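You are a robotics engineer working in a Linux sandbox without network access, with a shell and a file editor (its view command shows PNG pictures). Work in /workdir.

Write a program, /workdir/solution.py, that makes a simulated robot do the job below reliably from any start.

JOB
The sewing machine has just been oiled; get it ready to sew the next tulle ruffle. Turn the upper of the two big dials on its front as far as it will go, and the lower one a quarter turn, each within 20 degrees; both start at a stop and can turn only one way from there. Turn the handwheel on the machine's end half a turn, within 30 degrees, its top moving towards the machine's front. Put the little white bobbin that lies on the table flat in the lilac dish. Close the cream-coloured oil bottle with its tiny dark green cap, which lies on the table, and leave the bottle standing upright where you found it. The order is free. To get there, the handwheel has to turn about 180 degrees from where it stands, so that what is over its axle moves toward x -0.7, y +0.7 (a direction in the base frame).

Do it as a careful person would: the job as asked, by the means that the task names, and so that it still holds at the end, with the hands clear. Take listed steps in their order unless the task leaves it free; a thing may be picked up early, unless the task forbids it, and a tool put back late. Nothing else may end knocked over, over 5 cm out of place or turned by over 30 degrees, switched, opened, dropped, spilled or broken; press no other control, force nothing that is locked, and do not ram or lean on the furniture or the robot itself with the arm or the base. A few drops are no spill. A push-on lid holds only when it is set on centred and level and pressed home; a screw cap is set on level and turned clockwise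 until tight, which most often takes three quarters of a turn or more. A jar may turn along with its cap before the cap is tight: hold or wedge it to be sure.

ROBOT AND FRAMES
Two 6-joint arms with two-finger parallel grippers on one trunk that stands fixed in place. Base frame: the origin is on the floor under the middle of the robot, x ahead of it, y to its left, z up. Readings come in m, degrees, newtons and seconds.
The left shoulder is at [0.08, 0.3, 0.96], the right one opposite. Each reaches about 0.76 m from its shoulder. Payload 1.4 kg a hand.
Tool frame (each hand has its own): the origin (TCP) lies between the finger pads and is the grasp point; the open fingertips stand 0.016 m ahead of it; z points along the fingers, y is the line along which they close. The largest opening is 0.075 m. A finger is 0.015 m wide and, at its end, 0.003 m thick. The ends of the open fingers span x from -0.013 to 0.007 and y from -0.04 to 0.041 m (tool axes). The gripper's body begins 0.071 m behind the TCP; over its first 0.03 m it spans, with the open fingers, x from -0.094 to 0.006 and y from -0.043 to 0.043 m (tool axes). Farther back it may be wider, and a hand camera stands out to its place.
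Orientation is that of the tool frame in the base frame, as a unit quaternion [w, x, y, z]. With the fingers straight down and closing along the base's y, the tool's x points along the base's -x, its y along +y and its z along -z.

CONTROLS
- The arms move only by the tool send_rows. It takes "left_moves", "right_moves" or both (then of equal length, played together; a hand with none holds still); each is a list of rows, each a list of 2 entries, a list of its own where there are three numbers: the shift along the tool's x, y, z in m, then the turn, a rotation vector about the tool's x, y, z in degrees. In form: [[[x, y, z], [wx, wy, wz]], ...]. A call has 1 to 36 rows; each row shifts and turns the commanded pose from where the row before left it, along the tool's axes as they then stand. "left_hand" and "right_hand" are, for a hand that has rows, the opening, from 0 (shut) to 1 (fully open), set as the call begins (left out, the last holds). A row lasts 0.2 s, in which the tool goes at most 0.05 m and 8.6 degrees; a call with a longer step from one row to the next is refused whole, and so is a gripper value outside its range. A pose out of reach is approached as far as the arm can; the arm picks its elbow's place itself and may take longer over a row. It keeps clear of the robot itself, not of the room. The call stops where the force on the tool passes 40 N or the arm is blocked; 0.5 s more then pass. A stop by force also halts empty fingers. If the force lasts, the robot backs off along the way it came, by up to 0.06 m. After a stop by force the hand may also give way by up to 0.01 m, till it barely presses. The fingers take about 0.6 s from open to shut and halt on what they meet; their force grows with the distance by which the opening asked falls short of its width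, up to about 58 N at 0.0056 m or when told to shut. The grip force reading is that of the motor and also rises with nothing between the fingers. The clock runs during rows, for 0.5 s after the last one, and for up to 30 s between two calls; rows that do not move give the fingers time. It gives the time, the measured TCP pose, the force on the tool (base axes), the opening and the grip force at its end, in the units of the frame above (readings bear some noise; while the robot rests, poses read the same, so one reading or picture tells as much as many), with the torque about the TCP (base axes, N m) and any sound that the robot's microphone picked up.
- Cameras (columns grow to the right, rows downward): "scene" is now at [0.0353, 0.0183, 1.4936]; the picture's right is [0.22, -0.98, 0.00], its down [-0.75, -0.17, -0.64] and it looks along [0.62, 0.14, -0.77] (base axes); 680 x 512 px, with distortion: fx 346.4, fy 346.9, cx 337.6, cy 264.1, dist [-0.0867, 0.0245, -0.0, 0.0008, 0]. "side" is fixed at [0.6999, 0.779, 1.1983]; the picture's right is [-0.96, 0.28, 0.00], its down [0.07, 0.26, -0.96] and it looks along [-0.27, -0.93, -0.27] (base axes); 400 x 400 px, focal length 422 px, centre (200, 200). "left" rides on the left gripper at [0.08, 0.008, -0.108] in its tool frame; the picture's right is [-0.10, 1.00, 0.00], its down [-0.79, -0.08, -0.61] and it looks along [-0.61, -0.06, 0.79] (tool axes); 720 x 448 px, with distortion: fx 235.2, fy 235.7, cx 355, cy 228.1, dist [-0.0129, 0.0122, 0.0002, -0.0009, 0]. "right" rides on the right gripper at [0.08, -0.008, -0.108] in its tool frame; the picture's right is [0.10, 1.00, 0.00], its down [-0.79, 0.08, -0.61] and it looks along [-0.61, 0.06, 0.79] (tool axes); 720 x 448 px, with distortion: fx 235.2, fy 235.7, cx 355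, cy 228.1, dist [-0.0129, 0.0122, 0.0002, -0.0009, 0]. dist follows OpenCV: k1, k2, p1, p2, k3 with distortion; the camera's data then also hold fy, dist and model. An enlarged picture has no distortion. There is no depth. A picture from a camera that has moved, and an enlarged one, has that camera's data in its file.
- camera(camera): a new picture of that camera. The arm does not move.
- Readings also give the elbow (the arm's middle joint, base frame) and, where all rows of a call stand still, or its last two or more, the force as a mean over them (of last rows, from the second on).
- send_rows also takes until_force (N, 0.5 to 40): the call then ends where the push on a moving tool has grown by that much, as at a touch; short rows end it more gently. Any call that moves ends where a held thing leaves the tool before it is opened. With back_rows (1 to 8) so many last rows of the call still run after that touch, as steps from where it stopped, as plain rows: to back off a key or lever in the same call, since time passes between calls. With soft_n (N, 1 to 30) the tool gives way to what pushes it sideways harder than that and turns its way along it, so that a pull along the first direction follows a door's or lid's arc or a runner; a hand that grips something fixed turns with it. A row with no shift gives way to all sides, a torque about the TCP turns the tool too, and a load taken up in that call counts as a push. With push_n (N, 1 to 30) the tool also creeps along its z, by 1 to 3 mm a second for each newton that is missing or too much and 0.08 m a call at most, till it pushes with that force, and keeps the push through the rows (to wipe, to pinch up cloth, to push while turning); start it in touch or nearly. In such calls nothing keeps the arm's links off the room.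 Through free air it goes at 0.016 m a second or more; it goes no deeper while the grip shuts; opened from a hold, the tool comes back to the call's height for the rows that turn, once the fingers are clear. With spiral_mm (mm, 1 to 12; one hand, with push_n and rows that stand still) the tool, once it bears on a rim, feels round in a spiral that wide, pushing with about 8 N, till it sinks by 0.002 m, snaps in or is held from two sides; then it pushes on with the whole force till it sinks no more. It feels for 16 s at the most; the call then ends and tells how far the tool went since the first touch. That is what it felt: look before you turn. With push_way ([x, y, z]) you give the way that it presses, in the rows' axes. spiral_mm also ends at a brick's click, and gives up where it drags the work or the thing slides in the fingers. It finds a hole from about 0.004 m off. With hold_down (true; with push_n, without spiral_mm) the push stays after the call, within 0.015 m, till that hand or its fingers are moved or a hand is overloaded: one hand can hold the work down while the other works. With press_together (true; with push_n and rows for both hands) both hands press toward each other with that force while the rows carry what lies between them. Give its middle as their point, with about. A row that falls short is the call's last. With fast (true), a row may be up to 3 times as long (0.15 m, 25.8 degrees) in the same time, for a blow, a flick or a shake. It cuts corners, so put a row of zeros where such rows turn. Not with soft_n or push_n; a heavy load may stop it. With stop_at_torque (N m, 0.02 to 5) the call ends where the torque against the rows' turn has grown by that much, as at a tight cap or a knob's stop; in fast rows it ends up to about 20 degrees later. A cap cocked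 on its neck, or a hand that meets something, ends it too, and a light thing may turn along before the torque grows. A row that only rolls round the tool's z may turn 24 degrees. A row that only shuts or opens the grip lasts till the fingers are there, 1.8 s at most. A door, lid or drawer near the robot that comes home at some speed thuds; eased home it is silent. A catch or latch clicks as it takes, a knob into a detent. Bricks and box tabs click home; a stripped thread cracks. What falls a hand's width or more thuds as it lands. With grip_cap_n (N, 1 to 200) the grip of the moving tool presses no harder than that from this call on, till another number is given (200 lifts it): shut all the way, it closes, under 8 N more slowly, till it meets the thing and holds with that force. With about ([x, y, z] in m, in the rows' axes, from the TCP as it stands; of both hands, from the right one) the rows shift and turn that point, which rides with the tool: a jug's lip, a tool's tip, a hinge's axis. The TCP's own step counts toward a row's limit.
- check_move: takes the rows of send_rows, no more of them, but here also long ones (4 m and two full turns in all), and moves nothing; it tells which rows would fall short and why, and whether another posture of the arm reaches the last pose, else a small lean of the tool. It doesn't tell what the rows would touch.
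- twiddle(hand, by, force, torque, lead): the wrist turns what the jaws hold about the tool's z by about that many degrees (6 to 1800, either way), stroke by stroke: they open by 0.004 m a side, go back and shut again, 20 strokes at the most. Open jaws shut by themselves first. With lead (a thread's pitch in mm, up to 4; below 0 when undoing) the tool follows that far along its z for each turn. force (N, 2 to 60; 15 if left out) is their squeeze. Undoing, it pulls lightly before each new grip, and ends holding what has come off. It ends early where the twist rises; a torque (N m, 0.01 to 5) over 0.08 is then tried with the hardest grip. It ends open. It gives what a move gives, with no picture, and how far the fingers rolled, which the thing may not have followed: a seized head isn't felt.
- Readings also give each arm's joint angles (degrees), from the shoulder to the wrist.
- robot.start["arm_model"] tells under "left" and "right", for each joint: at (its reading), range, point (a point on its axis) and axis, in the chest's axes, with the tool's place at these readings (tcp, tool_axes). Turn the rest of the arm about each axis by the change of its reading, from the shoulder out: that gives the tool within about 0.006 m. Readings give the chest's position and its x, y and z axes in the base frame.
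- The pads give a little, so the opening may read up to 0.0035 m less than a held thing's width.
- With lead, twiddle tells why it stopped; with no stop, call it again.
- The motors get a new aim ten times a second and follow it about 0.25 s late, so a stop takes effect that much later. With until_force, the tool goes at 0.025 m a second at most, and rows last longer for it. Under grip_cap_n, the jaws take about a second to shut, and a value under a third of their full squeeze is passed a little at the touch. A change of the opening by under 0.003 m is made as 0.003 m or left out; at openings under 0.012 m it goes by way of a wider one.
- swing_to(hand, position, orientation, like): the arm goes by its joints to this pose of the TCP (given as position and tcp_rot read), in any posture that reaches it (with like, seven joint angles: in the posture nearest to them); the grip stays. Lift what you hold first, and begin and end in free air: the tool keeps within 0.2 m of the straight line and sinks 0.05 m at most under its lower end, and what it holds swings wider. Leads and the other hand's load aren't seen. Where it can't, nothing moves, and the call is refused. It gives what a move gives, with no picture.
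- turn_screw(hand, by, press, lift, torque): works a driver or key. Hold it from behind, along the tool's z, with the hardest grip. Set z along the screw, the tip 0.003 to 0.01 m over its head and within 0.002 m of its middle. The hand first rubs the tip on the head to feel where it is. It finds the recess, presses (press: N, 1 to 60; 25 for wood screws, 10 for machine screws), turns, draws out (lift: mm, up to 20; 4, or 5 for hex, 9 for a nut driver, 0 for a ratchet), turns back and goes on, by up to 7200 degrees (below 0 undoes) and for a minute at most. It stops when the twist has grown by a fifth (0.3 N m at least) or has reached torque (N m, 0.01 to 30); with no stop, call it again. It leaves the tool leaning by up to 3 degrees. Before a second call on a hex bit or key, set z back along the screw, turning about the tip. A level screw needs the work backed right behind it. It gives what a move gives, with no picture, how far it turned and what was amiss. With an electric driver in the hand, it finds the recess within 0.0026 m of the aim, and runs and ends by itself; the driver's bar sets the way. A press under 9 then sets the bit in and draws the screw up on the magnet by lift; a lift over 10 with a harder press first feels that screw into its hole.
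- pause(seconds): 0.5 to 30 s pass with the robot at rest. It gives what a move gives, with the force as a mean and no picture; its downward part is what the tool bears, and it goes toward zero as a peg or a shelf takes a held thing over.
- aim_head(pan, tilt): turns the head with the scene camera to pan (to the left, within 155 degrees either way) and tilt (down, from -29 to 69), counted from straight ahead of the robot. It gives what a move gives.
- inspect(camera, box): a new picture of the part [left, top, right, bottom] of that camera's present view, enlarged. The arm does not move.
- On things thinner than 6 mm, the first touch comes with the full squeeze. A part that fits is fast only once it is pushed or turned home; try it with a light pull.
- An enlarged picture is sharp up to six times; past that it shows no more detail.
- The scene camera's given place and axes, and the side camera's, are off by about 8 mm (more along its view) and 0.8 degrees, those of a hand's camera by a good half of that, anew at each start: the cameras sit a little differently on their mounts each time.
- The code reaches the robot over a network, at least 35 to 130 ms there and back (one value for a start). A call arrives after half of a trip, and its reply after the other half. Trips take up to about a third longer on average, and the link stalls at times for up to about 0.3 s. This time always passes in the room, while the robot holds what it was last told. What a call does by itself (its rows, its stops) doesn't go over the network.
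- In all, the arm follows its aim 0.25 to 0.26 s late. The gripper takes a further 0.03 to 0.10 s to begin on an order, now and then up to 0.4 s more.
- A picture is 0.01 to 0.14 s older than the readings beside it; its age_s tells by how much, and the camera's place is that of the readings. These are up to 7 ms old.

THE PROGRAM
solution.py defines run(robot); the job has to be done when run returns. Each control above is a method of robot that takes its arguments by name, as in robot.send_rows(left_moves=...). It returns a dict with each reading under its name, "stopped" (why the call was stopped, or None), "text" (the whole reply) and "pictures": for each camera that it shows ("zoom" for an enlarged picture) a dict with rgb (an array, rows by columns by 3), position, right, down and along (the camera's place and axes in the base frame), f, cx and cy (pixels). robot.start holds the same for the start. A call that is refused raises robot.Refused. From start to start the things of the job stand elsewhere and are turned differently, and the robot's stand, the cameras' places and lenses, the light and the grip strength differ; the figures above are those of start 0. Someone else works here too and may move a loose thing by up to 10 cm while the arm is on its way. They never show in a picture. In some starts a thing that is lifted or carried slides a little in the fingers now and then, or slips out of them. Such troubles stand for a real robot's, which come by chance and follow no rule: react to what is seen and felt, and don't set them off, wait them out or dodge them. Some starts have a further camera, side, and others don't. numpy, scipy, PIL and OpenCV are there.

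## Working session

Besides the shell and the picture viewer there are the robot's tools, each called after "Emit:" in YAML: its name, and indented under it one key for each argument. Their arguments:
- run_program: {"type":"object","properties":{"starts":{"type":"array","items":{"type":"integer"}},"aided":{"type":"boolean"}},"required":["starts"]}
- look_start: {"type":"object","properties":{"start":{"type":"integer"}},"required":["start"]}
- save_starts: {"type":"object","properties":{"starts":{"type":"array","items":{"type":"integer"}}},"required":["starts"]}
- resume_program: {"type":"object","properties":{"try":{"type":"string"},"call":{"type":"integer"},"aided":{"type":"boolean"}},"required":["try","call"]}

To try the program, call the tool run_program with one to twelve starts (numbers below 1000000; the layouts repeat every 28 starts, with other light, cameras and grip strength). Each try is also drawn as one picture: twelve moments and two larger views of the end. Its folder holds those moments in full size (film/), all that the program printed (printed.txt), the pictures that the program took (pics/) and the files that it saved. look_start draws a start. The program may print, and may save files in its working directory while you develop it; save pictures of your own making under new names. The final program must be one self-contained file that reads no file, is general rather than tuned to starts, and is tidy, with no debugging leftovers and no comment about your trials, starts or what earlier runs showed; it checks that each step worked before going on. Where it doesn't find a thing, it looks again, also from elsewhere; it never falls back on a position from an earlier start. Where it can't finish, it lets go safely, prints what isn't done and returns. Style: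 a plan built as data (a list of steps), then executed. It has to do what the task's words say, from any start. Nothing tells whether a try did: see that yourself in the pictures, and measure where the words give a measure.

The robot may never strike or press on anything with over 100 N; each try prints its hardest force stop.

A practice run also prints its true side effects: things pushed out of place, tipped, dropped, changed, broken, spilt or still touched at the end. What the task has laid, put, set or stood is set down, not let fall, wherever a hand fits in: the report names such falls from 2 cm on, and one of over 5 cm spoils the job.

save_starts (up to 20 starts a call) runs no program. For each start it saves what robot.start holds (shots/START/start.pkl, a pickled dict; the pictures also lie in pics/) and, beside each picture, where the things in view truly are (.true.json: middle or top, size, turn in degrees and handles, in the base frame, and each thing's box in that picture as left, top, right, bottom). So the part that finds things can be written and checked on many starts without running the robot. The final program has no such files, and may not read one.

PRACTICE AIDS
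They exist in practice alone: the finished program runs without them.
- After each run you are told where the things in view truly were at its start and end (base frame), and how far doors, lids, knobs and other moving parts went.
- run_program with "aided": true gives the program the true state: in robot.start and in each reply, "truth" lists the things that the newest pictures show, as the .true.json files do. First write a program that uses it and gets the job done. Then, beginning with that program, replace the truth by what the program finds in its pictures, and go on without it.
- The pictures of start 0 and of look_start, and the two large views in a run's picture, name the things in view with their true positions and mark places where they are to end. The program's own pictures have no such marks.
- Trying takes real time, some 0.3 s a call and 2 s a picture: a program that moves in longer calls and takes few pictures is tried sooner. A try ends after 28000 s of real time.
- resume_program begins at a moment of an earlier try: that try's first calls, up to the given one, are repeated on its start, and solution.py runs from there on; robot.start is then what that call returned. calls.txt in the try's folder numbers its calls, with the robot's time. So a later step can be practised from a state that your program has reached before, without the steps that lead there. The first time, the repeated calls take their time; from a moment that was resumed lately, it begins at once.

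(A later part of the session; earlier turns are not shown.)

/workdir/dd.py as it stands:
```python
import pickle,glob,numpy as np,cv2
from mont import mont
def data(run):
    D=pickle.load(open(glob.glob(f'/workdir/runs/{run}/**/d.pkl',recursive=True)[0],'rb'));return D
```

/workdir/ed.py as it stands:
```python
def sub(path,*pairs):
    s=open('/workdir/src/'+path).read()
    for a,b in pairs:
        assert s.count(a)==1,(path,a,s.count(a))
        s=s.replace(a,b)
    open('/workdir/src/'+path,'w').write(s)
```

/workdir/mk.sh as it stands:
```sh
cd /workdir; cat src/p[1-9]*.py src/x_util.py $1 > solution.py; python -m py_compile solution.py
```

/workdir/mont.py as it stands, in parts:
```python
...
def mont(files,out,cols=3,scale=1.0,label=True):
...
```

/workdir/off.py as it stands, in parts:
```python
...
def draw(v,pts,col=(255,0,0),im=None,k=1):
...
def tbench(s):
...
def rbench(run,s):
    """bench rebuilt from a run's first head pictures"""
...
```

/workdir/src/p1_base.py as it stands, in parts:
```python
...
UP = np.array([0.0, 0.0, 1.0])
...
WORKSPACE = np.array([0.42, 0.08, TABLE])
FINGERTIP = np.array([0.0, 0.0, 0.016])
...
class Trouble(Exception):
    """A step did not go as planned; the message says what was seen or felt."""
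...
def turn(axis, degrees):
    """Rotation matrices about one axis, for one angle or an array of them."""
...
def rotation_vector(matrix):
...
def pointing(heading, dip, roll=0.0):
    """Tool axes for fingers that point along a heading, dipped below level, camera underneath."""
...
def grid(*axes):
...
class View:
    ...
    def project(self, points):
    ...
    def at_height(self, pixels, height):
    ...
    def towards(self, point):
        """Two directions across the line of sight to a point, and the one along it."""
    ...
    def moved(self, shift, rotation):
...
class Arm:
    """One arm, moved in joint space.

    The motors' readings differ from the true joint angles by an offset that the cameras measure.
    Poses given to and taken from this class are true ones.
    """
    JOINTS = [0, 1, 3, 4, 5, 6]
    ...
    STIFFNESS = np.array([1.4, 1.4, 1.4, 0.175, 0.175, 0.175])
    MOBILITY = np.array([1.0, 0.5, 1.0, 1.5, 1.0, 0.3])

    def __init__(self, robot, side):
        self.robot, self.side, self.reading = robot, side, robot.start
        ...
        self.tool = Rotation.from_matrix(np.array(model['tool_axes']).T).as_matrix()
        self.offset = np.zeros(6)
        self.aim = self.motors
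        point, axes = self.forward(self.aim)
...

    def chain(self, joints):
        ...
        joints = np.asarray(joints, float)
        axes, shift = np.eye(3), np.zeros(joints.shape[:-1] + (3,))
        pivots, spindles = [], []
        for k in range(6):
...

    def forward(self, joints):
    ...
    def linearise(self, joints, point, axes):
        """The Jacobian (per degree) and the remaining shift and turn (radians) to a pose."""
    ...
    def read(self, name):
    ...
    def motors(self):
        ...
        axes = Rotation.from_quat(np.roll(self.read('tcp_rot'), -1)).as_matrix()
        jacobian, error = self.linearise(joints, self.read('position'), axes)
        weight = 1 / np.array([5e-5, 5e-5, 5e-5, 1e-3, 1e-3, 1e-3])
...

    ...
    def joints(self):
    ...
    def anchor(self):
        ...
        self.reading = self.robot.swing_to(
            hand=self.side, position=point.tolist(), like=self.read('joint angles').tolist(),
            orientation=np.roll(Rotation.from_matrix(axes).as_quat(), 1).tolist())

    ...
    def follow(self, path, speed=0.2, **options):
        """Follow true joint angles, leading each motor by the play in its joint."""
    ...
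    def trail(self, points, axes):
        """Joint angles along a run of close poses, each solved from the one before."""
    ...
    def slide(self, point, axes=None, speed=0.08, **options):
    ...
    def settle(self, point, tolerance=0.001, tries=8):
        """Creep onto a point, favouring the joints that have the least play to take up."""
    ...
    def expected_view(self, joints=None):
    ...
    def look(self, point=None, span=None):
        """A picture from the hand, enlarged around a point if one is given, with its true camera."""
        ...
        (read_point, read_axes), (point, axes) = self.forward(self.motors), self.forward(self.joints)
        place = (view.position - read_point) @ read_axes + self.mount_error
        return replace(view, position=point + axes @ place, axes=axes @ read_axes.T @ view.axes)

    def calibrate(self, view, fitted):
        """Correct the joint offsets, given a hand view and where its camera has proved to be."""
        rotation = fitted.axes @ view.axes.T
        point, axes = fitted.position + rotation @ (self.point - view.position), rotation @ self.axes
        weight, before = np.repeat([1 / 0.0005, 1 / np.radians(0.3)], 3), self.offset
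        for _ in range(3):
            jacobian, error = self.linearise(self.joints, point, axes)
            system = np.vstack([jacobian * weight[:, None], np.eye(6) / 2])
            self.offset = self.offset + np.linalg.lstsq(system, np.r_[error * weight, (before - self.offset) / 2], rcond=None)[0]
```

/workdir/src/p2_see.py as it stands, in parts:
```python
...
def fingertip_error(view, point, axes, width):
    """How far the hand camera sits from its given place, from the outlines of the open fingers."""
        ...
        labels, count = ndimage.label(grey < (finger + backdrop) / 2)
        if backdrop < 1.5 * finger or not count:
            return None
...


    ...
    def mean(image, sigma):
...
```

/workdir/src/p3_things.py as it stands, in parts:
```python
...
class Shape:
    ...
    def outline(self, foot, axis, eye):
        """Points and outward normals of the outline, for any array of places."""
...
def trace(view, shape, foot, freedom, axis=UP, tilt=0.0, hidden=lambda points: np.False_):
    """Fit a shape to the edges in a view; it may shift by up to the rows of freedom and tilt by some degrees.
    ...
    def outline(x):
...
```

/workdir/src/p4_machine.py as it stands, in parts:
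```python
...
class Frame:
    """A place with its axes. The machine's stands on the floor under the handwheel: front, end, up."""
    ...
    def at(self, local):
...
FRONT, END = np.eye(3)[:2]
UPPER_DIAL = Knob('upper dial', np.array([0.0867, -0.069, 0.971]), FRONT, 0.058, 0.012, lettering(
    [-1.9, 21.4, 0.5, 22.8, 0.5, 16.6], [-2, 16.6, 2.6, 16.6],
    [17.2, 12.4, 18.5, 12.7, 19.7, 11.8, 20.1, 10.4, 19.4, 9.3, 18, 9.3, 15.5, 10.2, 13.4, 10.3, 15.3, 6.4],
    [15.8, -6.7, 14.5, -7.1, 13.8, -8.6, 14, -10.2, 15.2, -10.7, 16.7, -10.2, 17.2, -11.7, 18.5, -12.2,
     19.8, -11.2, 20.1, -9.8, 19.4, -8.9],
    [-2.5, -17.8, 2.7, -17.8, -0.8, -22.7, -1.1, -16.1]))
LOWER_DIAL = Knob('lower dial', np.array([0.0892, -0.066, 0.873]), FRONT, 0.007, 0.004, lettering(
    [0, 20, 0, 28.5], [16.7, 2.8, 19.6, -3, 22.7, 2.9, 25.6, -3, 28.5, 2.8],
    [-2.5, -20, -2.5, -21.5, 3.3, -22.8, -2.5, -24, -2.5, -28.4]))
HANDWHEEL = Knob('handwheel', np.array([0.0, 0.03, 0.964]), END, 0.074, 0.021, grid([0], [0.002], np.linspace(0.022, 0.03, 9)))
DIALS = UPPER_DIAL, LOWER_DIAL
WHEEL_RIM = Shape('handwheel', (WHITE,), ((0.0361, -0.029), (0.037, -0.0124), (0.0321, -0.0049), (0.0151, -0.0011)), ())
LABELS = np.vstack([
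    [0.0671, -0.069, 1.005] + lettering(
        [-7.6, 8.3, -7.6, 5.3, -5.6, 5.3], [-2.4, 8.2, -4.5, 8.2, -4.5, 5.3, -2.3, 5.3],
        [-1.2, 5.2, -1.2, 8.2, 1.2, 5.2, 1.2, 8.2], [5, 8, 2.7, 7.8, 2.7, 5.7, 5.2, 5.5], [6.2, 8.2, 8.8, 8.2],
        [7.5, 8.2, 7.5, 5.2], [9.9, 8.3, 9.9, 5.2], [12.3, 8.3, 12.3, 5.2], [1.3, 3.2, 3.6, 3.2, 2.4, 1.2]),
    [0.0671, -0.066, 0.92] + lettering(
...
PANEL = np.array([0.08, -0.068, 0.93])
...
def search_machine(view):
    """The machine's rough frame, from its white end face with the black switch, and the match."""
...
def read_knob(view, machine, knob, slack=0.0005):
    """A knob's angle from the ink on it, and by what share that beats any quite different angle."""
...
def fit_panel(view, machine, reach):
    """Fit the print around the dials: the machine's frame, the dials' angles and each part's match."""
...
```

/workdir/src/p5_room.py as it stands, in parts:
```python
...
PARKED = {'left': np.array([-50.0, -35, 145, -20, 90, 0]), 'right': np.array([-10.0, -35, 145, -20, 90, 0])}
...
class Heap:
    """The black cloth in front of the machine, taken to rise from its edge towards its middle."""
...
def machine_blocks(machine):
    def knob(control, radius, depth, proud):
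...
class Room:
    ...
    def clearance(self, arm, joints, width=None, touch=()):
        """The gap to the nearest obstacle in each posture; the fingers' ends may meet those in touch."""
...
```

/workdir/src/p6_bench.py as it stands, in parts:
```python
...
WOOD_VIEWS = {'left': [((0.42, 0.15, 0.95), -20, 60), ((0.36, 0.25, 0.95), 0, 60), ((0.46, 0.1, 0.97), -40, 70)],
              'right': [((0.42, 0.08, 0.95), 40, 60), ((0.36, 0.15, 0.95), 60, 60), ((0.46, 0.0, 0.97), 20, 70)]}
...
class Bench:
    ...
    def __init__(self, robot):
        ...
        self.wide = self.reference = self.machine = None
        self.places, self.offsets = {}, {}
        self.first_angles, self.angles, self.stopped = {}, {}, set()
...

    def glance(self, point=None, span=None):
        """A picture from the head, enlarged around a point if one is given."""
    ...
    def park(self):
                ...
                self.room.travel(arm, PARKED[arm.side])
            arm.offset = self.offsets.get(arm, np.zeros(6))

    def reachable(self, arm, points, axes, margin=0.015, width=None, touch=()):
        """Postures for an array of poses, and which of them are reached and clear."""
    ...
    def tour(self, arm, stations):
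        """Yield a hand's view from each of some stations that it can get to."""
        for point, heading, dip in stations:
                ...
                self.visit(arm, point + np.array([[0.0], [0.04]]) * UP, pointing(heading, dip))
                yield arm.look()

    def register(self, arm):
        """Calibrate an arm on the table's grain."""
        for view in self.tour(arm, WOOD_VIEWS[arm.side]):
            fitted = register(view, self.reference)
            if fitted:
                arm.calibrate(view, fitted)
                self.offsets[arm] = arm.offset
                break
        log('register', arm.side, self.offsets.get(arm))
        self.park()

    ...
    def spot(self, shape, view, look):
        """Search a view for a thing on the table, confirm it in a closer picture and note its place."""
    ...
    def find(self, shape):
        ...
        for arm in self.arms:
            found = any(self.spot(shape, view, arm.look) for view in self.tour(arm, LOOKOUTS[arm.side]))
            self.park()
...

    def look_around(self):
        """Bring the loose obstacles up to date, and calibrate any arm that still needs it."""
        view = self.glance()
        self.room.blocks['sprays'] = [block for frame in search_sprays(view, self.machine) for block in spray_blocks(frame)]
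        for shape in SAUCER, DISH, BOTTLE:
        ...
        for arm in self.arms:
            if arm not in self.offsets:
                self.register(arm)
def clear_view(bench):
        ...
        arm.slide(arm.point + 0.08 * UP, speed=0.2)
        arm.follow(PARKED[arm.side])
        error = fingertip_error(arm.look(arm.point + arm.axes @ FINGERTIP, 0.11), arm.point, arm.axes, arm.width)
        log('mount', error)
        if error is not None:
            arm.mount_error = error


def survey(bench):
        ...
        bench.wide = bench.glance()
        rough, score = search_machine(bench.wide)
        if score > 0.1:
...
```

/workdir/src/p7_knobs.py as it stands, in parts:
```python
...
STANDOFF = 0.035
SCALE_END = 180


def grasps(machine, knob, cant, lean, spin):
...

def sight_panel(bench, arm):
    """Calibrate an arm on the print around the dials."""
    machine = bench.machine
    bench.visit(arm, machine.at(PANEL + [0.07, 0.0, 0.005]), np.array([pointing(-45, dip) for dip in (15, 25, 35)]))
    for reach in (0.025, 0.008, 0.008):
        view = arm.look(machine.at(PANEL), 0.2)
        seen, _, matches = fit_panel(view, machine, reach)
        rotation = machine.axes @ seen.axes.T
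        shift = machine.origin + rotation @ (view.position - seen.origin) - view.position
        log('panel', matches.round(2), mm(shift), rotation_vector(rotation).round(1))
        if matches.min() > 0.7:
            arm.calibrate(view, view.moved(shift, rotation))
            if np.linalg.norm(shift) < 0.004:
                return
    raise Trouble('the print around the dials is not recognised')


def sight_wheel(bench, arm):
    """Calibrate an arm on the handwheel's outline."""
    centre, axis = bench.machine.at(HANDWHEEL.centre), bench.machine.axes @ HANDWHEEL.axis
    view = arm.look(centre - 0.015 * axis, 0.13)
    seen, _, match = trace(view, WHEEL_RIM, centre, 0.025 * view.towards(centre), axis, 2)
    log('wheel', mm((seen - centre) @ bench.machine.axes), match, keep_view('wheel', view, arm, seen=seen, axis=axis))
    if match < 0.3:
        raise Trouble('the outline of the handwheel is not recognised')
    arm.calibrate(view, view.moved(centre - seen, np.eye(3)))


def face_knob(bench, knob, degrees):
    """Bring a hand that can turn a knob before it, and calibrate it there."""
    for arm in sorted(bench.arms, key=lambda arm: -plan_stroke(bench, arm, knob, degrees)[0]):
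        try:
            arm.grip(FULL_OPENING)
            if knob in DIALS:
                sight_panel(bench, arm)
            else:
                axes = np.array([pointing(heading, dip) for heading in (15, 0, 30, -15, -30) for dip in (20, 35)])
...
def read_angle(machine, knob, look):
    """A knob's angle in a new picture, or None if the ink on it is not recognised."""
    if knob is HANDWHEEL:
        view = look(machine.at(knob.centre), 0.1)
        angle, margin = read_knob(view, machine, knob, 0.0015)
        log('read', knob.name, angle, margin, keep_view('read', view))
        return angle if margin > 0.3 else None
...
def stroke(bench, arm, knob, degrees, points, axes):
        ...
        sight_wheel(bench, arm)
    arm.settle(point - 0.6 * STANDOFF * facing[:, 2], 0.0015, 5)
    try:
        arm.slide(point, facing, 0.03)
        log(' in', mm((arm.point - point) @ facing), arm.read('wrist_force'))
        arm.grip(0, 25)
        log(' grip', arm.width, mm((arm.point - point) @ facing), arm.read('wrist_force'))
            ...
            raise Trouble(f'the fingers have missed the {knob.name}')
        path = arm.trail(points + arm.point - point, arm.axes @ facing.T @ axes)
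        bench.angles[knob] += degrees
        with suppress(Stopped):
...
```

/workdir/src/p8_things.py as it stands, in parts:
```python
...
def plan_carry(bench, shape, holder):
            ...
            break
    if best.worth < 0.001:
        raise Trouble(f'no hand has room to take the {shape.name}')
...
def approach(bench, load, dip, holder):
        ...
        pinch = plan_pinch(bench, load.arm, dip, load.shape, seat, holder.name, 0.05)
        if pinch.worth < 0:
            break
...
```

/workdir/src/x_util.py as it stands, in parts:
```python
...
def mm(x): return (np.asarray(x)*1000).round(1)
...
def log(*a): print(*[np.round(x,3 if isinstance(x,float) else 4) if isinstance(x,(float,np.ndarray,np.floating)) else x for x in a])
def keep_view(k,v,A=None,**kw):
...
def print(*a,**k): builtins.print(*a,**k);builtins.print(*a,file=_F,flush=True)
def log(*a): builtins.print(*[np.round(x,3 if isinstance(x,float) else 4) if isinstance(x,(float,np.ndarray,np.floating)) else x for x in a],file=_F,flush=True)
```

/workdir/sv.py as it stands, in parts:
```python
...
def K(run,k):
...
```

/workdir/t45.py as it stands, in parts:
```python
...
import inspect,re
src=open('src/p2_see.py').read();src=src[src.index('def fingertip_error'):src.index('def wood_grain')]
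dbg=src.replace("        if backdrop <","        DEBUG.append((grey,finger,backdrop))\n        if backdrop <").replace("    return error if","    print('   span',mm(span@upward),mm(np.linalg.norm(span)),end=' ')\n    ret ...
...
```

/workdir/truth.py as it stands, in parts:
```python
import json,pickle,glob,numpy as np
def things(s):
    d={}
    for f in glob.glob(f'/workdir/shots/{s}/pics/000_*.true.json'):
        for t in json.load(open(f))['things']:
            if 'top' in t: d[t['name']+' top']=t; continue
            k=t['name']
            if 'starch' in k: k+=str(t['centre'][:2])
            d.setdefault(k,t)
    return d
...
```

```bash
cd /workdir; cp -r src old/src_b; python - <<'E'
from ed import sub
sub('p1_base.py',
('''    The motors' readings differ from the true joint angles by an offset that the cameras measure.
    Poses given to and taken from this class are true ones.
''','''    The cameras measure its errors: an offset between each motor's reading and its joint, and a shift
    between the robot's frame and the one the head sees. Poses given and taken are corrected for both.
'''),
('''    MOBILITY = np.array([1.0, 0.5, 1.0, 1.5, 1.0, 0.3])
''','''    MOBILITY = np.array([1.0, 0.5, 1.0, 1.5, 1.0, 0.3])
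    DOUBT = np.array([0.7, 0.7, 0.7, 2.0, 2.0, 2.0, 0.012, 0.012, 0.012])
'''),
('''        self.offset = np.zeros(6)
        self.aim''','''        self.offset, self.shift = np.zeros(6), np.zeros(3)
        self.aim'''),
('''axes, shift = np.eye(3), np.zeros(joints.shape[:-1] + (3,))''','''axes, shift = np.eye(3), np.broadcast_to(self.shift, joints.shape[:-1] + (3,))'''),
('''self.linearise(joints, self.read('position'), axes)''','''self.linearise(joints, self.read('position') + self.shift, axes)'''),
('''position=point.tolist(), like''','''position=(point - self.shift).tolist(), like'''),
('''place = (view.position - read_point) @ read_axes''','''place = (view.position + self.shift - read_point) @ read_axes'''))
s=open('src/p1_base.py').read();a=s.index('    def calibrate')
s=s[:a]+'''    def calibrate(self, view, fitted):
        """Correct the errors in the likeliest way, given a hand view and where its camera has proved to be."""
        rotation = fitted.axes @ view.axes.T
        point, axes = fitted.position + rotation @ (self.point - view.position), rotation @ self.axes
        jacobian, error = self.linearise(self.joints, point, axes)
        effects = np.hstack([jacobian, np.eye(6, 3)]) * self.DOUBT
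        self.offset = self.offset + (self.DOUBT * (np.linalg.pinv(effects) @ error))[:6]
        self.shift = self.shift + point - self.point
'''
open('src/p1_base.py','w').write(s)
sub('p2_see.py',('backdrop < 1.5 * finger','backdrop < 1.2 * finger'))
sub('p6_bench.py',
('''arm.offset = self.offsets.get(arm, np.zeros(6))''','''arm.offset, arm.shift = self.calibrations.get(arm, (np.zeros(6), np.zeros(3)))'''),
('''self.offsets[arm] = arm.offset''','''self.calibrations[arm] = arm.offset, arm.shift'''),
('''log('register', arm.side, self.offsets.get(arm))''','''log('register', arm.side, arm.offset.round(1), mm(arm.shift))'''),
('''self.places, self.offsets = {}, {}''','''self.places, self.calibrations = {}, {}'''),
('''arm not in self.offsets''','''arm not in self.calibrations'''),
('''    def look_around(self):
        """Bring the loose obstacles up to date, and calibrate any arm that still needs it."""
        view = self.glance()
''','''    def spot_machine(self, rough):
        """Fit the print on the machine's front near a rough frame, and note where the machine stands."""
        view = self.glance(rough.at([0.05, -0.03, 0.92]), 0.24)
        fitted, _, matches = fit_panel(view, rough, 0.012)
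        log('machine', matches)
        if matches.min() < 0.6:
            return False
        axes = turn(UP, np.degrees(np.arctan2(fitted.axes[1, 0], fitted.axes[0, 0])))
        self.machine = Frame(view.at_height(view.project(fitted.at(PANEL)), PANEL[2]) - axes @ PANEL, axes)
        self.room.blocks.update(machine_blocks(self.machine))
        return True

    def find_machine(self, view):
        if self.machine and self.spot_machine(self.machine):
            return True
        rough, score = search_machine(view)
        return score > 0.1 and self.spot_machine(rough)

    def look_around(self):
        """Bring the obstacles up to date, and calibrate any arm that still needs it."""
        view = self.glance()
        self.find_machine(view)
'''),
('''        arm.follow(PARKED[arm.side])
        error = fingertip_error(arm.look(arm.point + arm.axes @ FINGERTIP, 0.11), arm.point, arm.axes, arm.width)
        log('mount', error)
        if error is not None:
            arm.mount_error = error
''','''        for roll in (0, 40, -40):
            arm.follow(PARKED[arm.side] + [0, 0, 0, 0, 0, roll])
            error = fingertip_error(arm.look(arm.point + arm.axes @ FINGERTIP, 0.11), arm.point, arm.axes, arm.width)
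            log('mount', error)
            if error is not None:
                arm.mount_error = error
                break
'''))
s=open('src/p6_bench.py').read();a=s.index('        rough, score = search_machine(bench.wide)')
s=s[:a]+'''        if bench.find_machine(bench.wide):
            bench.reference = bench.glance(WORKSPACE, 0.55)
            bench.room.blocks['cloth'] = [Heap(bench.wide, bench.machine)]
            return
    raise Trouble('the sewing machine is not recognised')
'''
open('src/p6_bench.py','w').write(s)
E
cat > t46.py <<'E'
exec(open('off.py').read())
from sv import K
for s in(0,1):
  b,f=tbench(s);arm=b.arms[0];M=b.machine
  for off in([.07,0,.005],[.08,0,0.],[.085,0,-.005]):
    for dip in(15,25,35):
        j,ok=b.reachable(arm,M.at(PANEL+off),pointing(-45,dip));v=arm.expected_view(j)
        print(s,off,dip,ok,b.room.clearance(arm,j).round(3),v.project(M.at([LOWER_DIAL.centre-[0,0,.03],UPPER_DIAL.centre,LABELS.mean(0)*[1,1,0]+[0,0,1.013]]))[:,1].round(),v.project(arm.forward(j)[0]+arm.forward(j)[1]@FINGERTIP).round())
for run in sorted(glob.glob('runs/02[345]_*')):
    run=run[5:];b=rbench(run,0);M=b.machine;out=[]
    for f in sorted(glob.glob(f'runs/{run}/*_read.pkl')):
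        n,v,d=K(run,f.split('/')[-1][:2]);c=M.at(HANDWHEEL.centre);ax=M.axes@END
        seen,a2,m=trace(v,WHEEL_RIM,c,v.towards(c)*[[.012],[.012],[.001]],ax)
        out.append('%d>%d(%.2f,%.1f)'%(read_knob(v,M,HANDWHEEL,.0015)[0],read_knob(v,Frame(M.origin+seen-c,M.axes),HANDWHEEL,.0015)[0],m,1000*np.linalg.norm(seen-c)))
    print(run,*out)
E
python t46.py
```

```text
0 [0.07, 0, 0.005] 15 True 0.051 [ 61. 235. 264.] [354. 208.]
0 [0.07, 0, 0.005] 25 True 0.051 [ 86. 249. 284.] [354. 208.]
0 [0.07, 0, 0.005] 35 False 0.061 [120. 264. 302.] [354. 208.]
0 [0.08, 0, 0.0] 15 True 0.045 [ 74. 235. 263.] [354. 208.]
0 [0.08, 0, 0.0] 25 True 0.058 [ 98. 251. 284.] [354. 208.]
0 [0.08, 0, 0.0] 35 False 0.064 [125. 267. 303.] [354. 208.]
0 [0.085, 0, -0.005] 15 True 0.04 [ 83. 238. 265.] [354. 208.]
0 [0.085, 0, -0.005] 25 True 0.061 [106. 254. 286.] [354. 208.]
0 [0.085, 0, -0.005] 35 False 0.064 [129. 270. 307.] [354. 208.]
1 [0.07, 0, 0.005] 15 True 0.051 [ 61. 234. 264.] [354. 208.]
1 [0.07, 0, 0.005] 25 True 0.051 [ 86. 249. 283.] [354. 208.]
1 [0.07, 0, 0.005] 35 True 0.052 [109. 263. 303.] [354. 208.]
1 [0.08, 0, 0.0] 15 True 0.045 [ 73. 235. 263.] [354. 208.]
1 [0.08, 0, 0.0] 25 True 0.058 [ 97. 251. 284.] [354. 208.]
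1 [0.08, 0, 0.0] 35 True 0.059 [120. 266. 305.] [354. 208.]
1 [0.085, 0, -0.005] 15 True 0.04 [ 83. 238. 265.] [354. 208.]
1 [0.085, 0, -0.005] 25 True 0.061 [106. 254. 286.] [354. 208.]
1 [0.085, 0, -0.005] 35 True 0.062 [128. 271. 308.] [354. 208.]
023_start0 353>9(0.62,45.6) 188>171(0.59,43.5) 174>156(0.64,44.1) 174>155(0.64,47.0)
023_start1 1>6(0.64,22.5) 181>176(0.62,20.7) 181>176(0.60,21.1)
023_start7 359>7(0.69,25.4) 179>170(0.68,26.0) 179>170(0.69,26.1)
024_start56 352>359(0.40,2.5) 352>9(0.72,52.2) 352>9(0.72,52.1) 352>0(0.40,2.9) 352>9(0.72,52.1) 352>359(0.40,2.6) 352>9(0.72,52.2) 352>9(0.73,52.1)
024_start57 359>6(0.69,24.6) 182>175(0.64,22.5) 182>175(0.64,21.4)
024_start58 359>9(0.60,35.7) 359>9(0.60,34.7) 359>9(0.61,34.9) 359>9(0.61,35.6) 359>9(0.61,34.1) 359>9(0.61,34.1) 359>9(0.60,35.4) 359>9(0.60,34.5)
024_start59 1>10(0.62,28.8) 198>191(0.63,29.9) 181>172(0.60,27.5) 182>172(0.64,29.5)
025_start60 5>9(0.71,18.7) 178>172(0.71,21.1) 178>173(0.70,20.5)
025_start84 12>10(0.62,8.3) 174>177(0.61,9.3) 195>197(0.62,8.8) 195>197(0.61,8.5)
025_start86 6>10(0.70,25.0) 177>172(0.68,26.5) 177>171(0.67,26.2)
025_start87 354>8(0.73,38.6) 345>7(0.75,35.0) 334>5(0.76,30.1) 324>3(0.75,25.4) 108>1(0.74,21.9) 359>1(0.50,1.3) 108>1(0.74,20.8) 0>1(0.50,1.4) 108>1(0.74,21.5) 1>1(0.51,0.8) 108>1(0.73,21.4) 0>1(0.48,2.6)
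```

```bash
cd /workdir; cat > t47.py <<'E'
exec(open('off.py').read())
from sv import K
ims=[]
for run,k in(('023_start0','03'),('023_start0','13'),('025_start84','03'),('025_start84','13'),('023_start1','03'),('023_start7','42')):
    b=rbench(run,0);M=b.machine
    n,v,d=K(run,k);c=M.at(HANDWHEEL.centre);ax=M.axes@END
    seen,a2,m=trace(v,WHEEL_RIM,c,v.towards(c)*[[.012],[.012],[.001]],ax);print(mm(v.towards(c)@(seen-c)),v.size)
    im=draw(v,WHEEL_RIM.outline(seen,ax,v.position)[0]);draw(v,WHEEL_RIM.outline(c,ax,v.position)[0],(0,0,255),im);draw(v,seen[None],(255,0,0),im);draw(v,c[None],(0,0,255),im)
    ims.append(cv2.resize(im,(420,420)))
mont(ims,'/tmp/m.png',3,1)
E
python t47.py
```

```text
[  5.2   0.  -45.3] [680 513]
[  5.1   0.1 -43.8] [680 513]
[-0.9 -0.3 -8.2] [680 513]
[-0.9 -0.3 -8.7] [680 513]
[  1.9  -0.1 -22.4] [680 513]
[  2.8   1.2 -26. ] [680 513]
```

View /tmp/m.png

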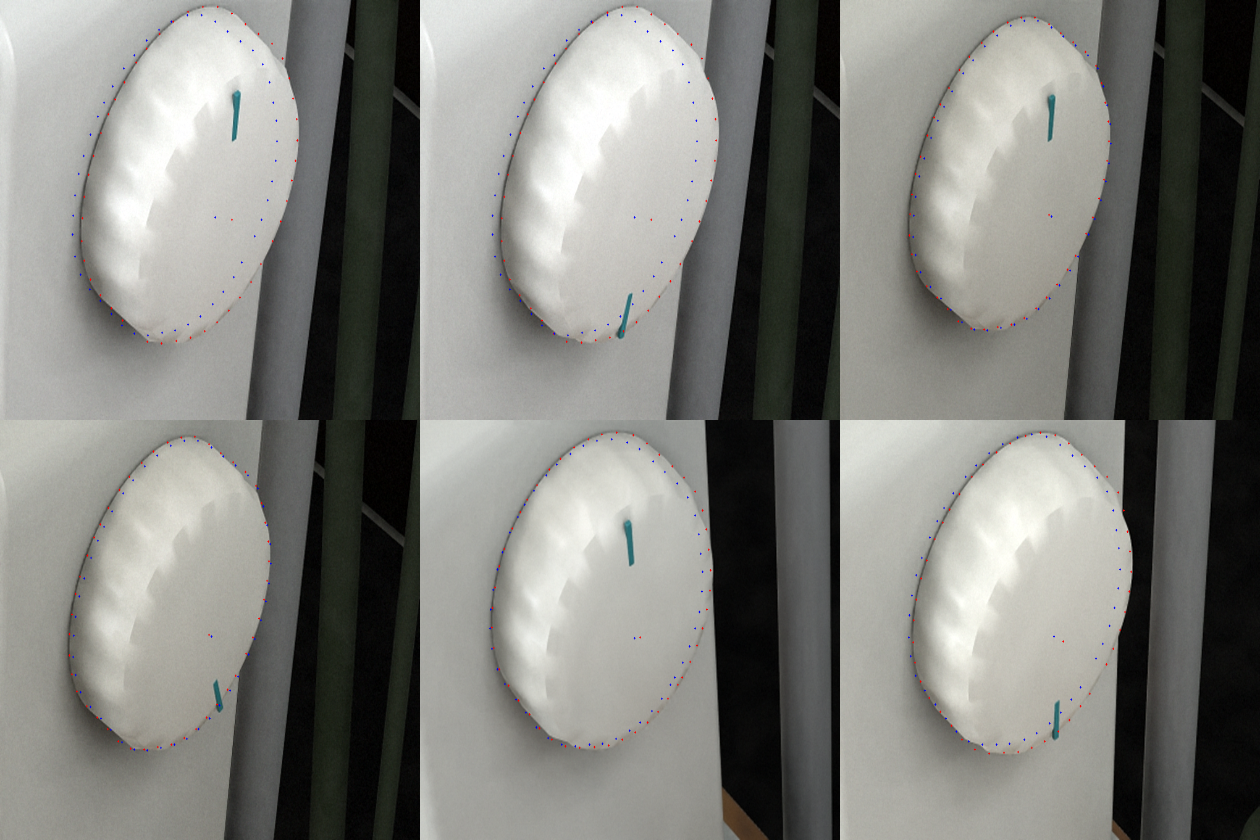

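```bash
cd /workdir; python - <<'E'
from ed import sub
sub('p4_machine.py',("grid([0], [0.002], np.linspace(0.022, 0.03, 9))","grid([0], [-0.0007], np.linspace(0.019, 0.029, 9))"))
s=open('src/p7_knobs.py').read()
a=s.index('def sight_panel');b=s.index('def face_knob')
s=s[:a]+'''def sight_panel(bench, arm):
    """Calibrate an arm on the print around the dials."""
    machine = bench.machine
    for view in bench.tour(arm, [(machine.at(PANEL + [back, 0, 0]), heading, dip) for back, heading, dip in PANEL_VIEWS]):
        for reach in (0.025, 0.008, 0.008):
            view = arm.look(machine.at(PANEL), 0.2)
            seen, _, matches = fit_panel(view, machine, reach)
            rotation = machine.axes @ seen.axes.T
            shift = machine.origin + rotation @ (view.position - seen.origin) - view.position
            log('panel', matches.round(2), mm(shift), rotation_vector(rotation).round(1), arm.offset.round(1), mm(arm.shift))
            if matches.min() < 0.6:
                break
            arm.calibrate(view, view.moved(shift, rotation))
            if np.linalg.norm(shift) < 0.004:
                return
    raise Trouble(f'the {arm.side} camera does not recognise the print around the dials')


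def trace_wheel(view, machine, reach):
    """How far from its expected place a view shows the handwheel, or None if its outline is not recognised."""
    centre, axis = machine.at(HANDWHEEL.centre), machine.axes @ HANDWHEEL.axis
    seen, _, match = trace(view, WHEEL_RIM, centre, reach * view.towards(centre), axis, 2)
    log('wheel', mm((seen - centre) @ machine.axes), match, keep_view('wheel', view, seen=seen, axis=axis))
    return seen - centre if match > 0.35 else None


def sight_wheel(bench, arm):
    """Calibrate an arm on the handwheel's outline."""
    view = arm.look(bench.machine.at(HANDWHEEL.centre - 0.015 * HANDWHEEL.axis), 0.13)
    shift = trace_wheel(view, bench.machine, 0.025)
    if shift is None:
        raise Trouble('the outline of the handwheel is not recognised')
    arm.calibrate(view, view.moved(-shift, np.eye(3)))


'''+s[b:]
open('src/p7_knobs.py','w').write(s)
sub('p7_knobs.py',
('SCALE_END = 180\n','SCALE_END = 180\nPANEL_VIEWS = [(0.075, -45, 22), (0.09, -38, 15), (0.08, -32, 28)]\n'),
('    for view in bench.tour(arm, [(machine','    for _ in bench.tour(arm, [(machine'),
('''        view = look(machine.at(knob.centre), 0.1)
        angle, margin = read_knob(view, machine, knob, 0.0015)
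''','''        view = look(machine.at(knob.centre - 0.01 * knob.axis), 0.12)
        shift = trace_wheel(view, machine, 0.02)
        if shift is None:
            return None
        angle, margin = read_knob(view, Frame(machine.origin + shift, machine.axes), knob, 0.001)
'''),
('''    arm.settle(point - 0.6 * STANDOFF * facing[:, 2], 0.0015, 5)
    try:
        arm.slide(point, facing, 0.03)
        log(' in', mm((arm.point - point) @ facing), arm.read('wrist_force'))
''','''    arm.slide(point - 0.7 * STANDOFF * facing[:, 2], facing, 0.04)
    log(' before', mm(arm.settle(point - 0.7 * STANDOFF * facing[:, 2], 0.0015, 4) @ facing))
    try:
        for beyond in (0.0, 0.003, 0.006, 0.009):
            arm.slide(point + beyond * facing[:, 2], facing, 0.03)
            log(' in', mm((arm.point - point) @ facing), arm.read('wrist_force'))
            if not knob.ribbed or (arm.point - point) @ facing[:, 2] < beyond - 0.0035:
                break
'''),
('''        path = arm.trail(points + arm.point - point, arm.axes @ facing.T @ axes)
''','''        path = arm.trail(points + arm.point - point + 0.001 * knob.ribbed * facing[:, 2], arm.axes @ facing.T @ axes)
'''))
sub('p6_bench.py',('''        """Yield a hand's view from each of some stations that it can get to."""''','''        """Take a hand to each of some stations that it can get to, and yield there."""'''),
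('                yield arm.look()\n','                yield\n'),
('''        for view in self.tour(arm, WOOD_VIEWS[arm.side]):
''','''        for _ in self.tour(arm, WOOD_VIEWS[arm.side]):
            view = arm.look()
'''),
('any(self.spot(shape, view, arm.look) for view in','any(self.spot(shape, arm.look(), arm.look) for _ in'))
sub('p8_things.py',('if best.worth < 0.001:','if best.worth < -0.003:'),('if pinch.worth < 0:','if pinch.worth < -0.005:'))
E
cat > t46.py <<'E'
exec(open('off.py').read())
from sv import K
log=keep_view=lambda *a,**k:None
for run in sorted(glob.glob('runs/02[345]_*')):
    run=run[5:];b=rbench(run,0);M=b.machine;out=[]
    for f in sorted(glob.glob(f'runs/{run}/*_read.pkl'))[:4]:
        n,v,d=K(run,f.split('/')[-1][:2]);out.append(read_angle(M,HANDWHEEL,lambda *a:v))
    print(run,*out)
E
python t46.py; sh mk.sh /dev/null
```

```text
023_start0 2.0 179.0 165.0 164.0
023_start1 1.0 181.0 181.0
023_start7 1.0 176.0 176.0
024_start56 3.0 3.0 3.0 2.0
024_start57 1.0 180.0 180.0
024_start58 2.0 2.0 2.0 2.0
024_start59 2.0 197.0 180.0 181.0
025_start60 3.0 180.0 180.0
025_start84 3.0 184.0 201.0 202.0
025_start86 3.0 180.0 180.0
025_start87 2.0 0.0 359.0 357.0
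```

```bash
cd /workdir && sh mk.sh /dev/null && wc -l src/*.py solution.py && ls runs | tail -5 && cat lg.sh && cat src/p9_plan.py
```

```text
   424 src/p1_base.py
    80 src/p2_see.py
   173 src/p3_things.py
   182 src/p4_machine.py
   158 src/p5_room.py
   159 src/p6_bench.py
   190 src/p7_knobs.py
   243 src/p8_things.py
    48 src/p9_plan.py
    36 src/x_util.py
  1693 solution.py
  3386 total
024_start59
025_start60
025_start84
025_start86
025_start87
# lg.sh run-glob : compact log
for d in runs/$1; do echo == $d; grep -v -e "^spot" -e "^seated" -e "^  fit" -e "^ push" -e "^mount" -e "^machine" -e "^SOUND.*click" -e "^read \[" -e "^ low" -e "^ over" $d/log.txt | cut -c1-${2:-130}; done


# ---------------------------------------------------------------- the plan

@dataclass(frozen=True)
class Step:
    what: str
    act: object
    is_done: object
    arguments: tuple = ()


PLAN = [
    Step('turn the upper dial as far as it will go', turn_to_stop, is_at_stop, (UPPER_DIAL,)),
    Step('turn the lower dial a quarter turn', turn_knob, is_turned, (LOWER_DIAL, 90, 8)),
    Step('turn the handwheel half a turn', turn_knob, is_turned, (HANDWHEEL, 180, 14)),
    Step('lay the bobbin in the dish', carry, is_seated, (BOBBIN, DISH)),
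    Step('close the oil bottle', close_bottle, is_closed),
]


def work_at(bench, step, attempts):
    """Act until a step is seen to be done; returns whether it is."""
    for attempt in range(attempts + 1):
        try:
            bench.park()
            bench.look_around()
            if step.is_done(bench, *step.arguments):
                return True
            if attempt < attempts:
                step.act(bench, *step.arguments)
        except (Trouble, bench.robot.Refused) as trouble:
            print(f'{step.what}: {trouble}')
    return False


def run(robot):
    bench = Bench(robot)
    left_to_do = PLAN
    try:
        clear_view(bench)
        survey(bench)
        for attempts in (4, 2):
            left_to_do = [step for step in PLAN if not work_at(bench, step, attempts)]
    except (Trouble, robot.Refused) as trouble:
        print(trouble)
    for step in left_to_do:
        print(f'Not done: {step.what}.')
```

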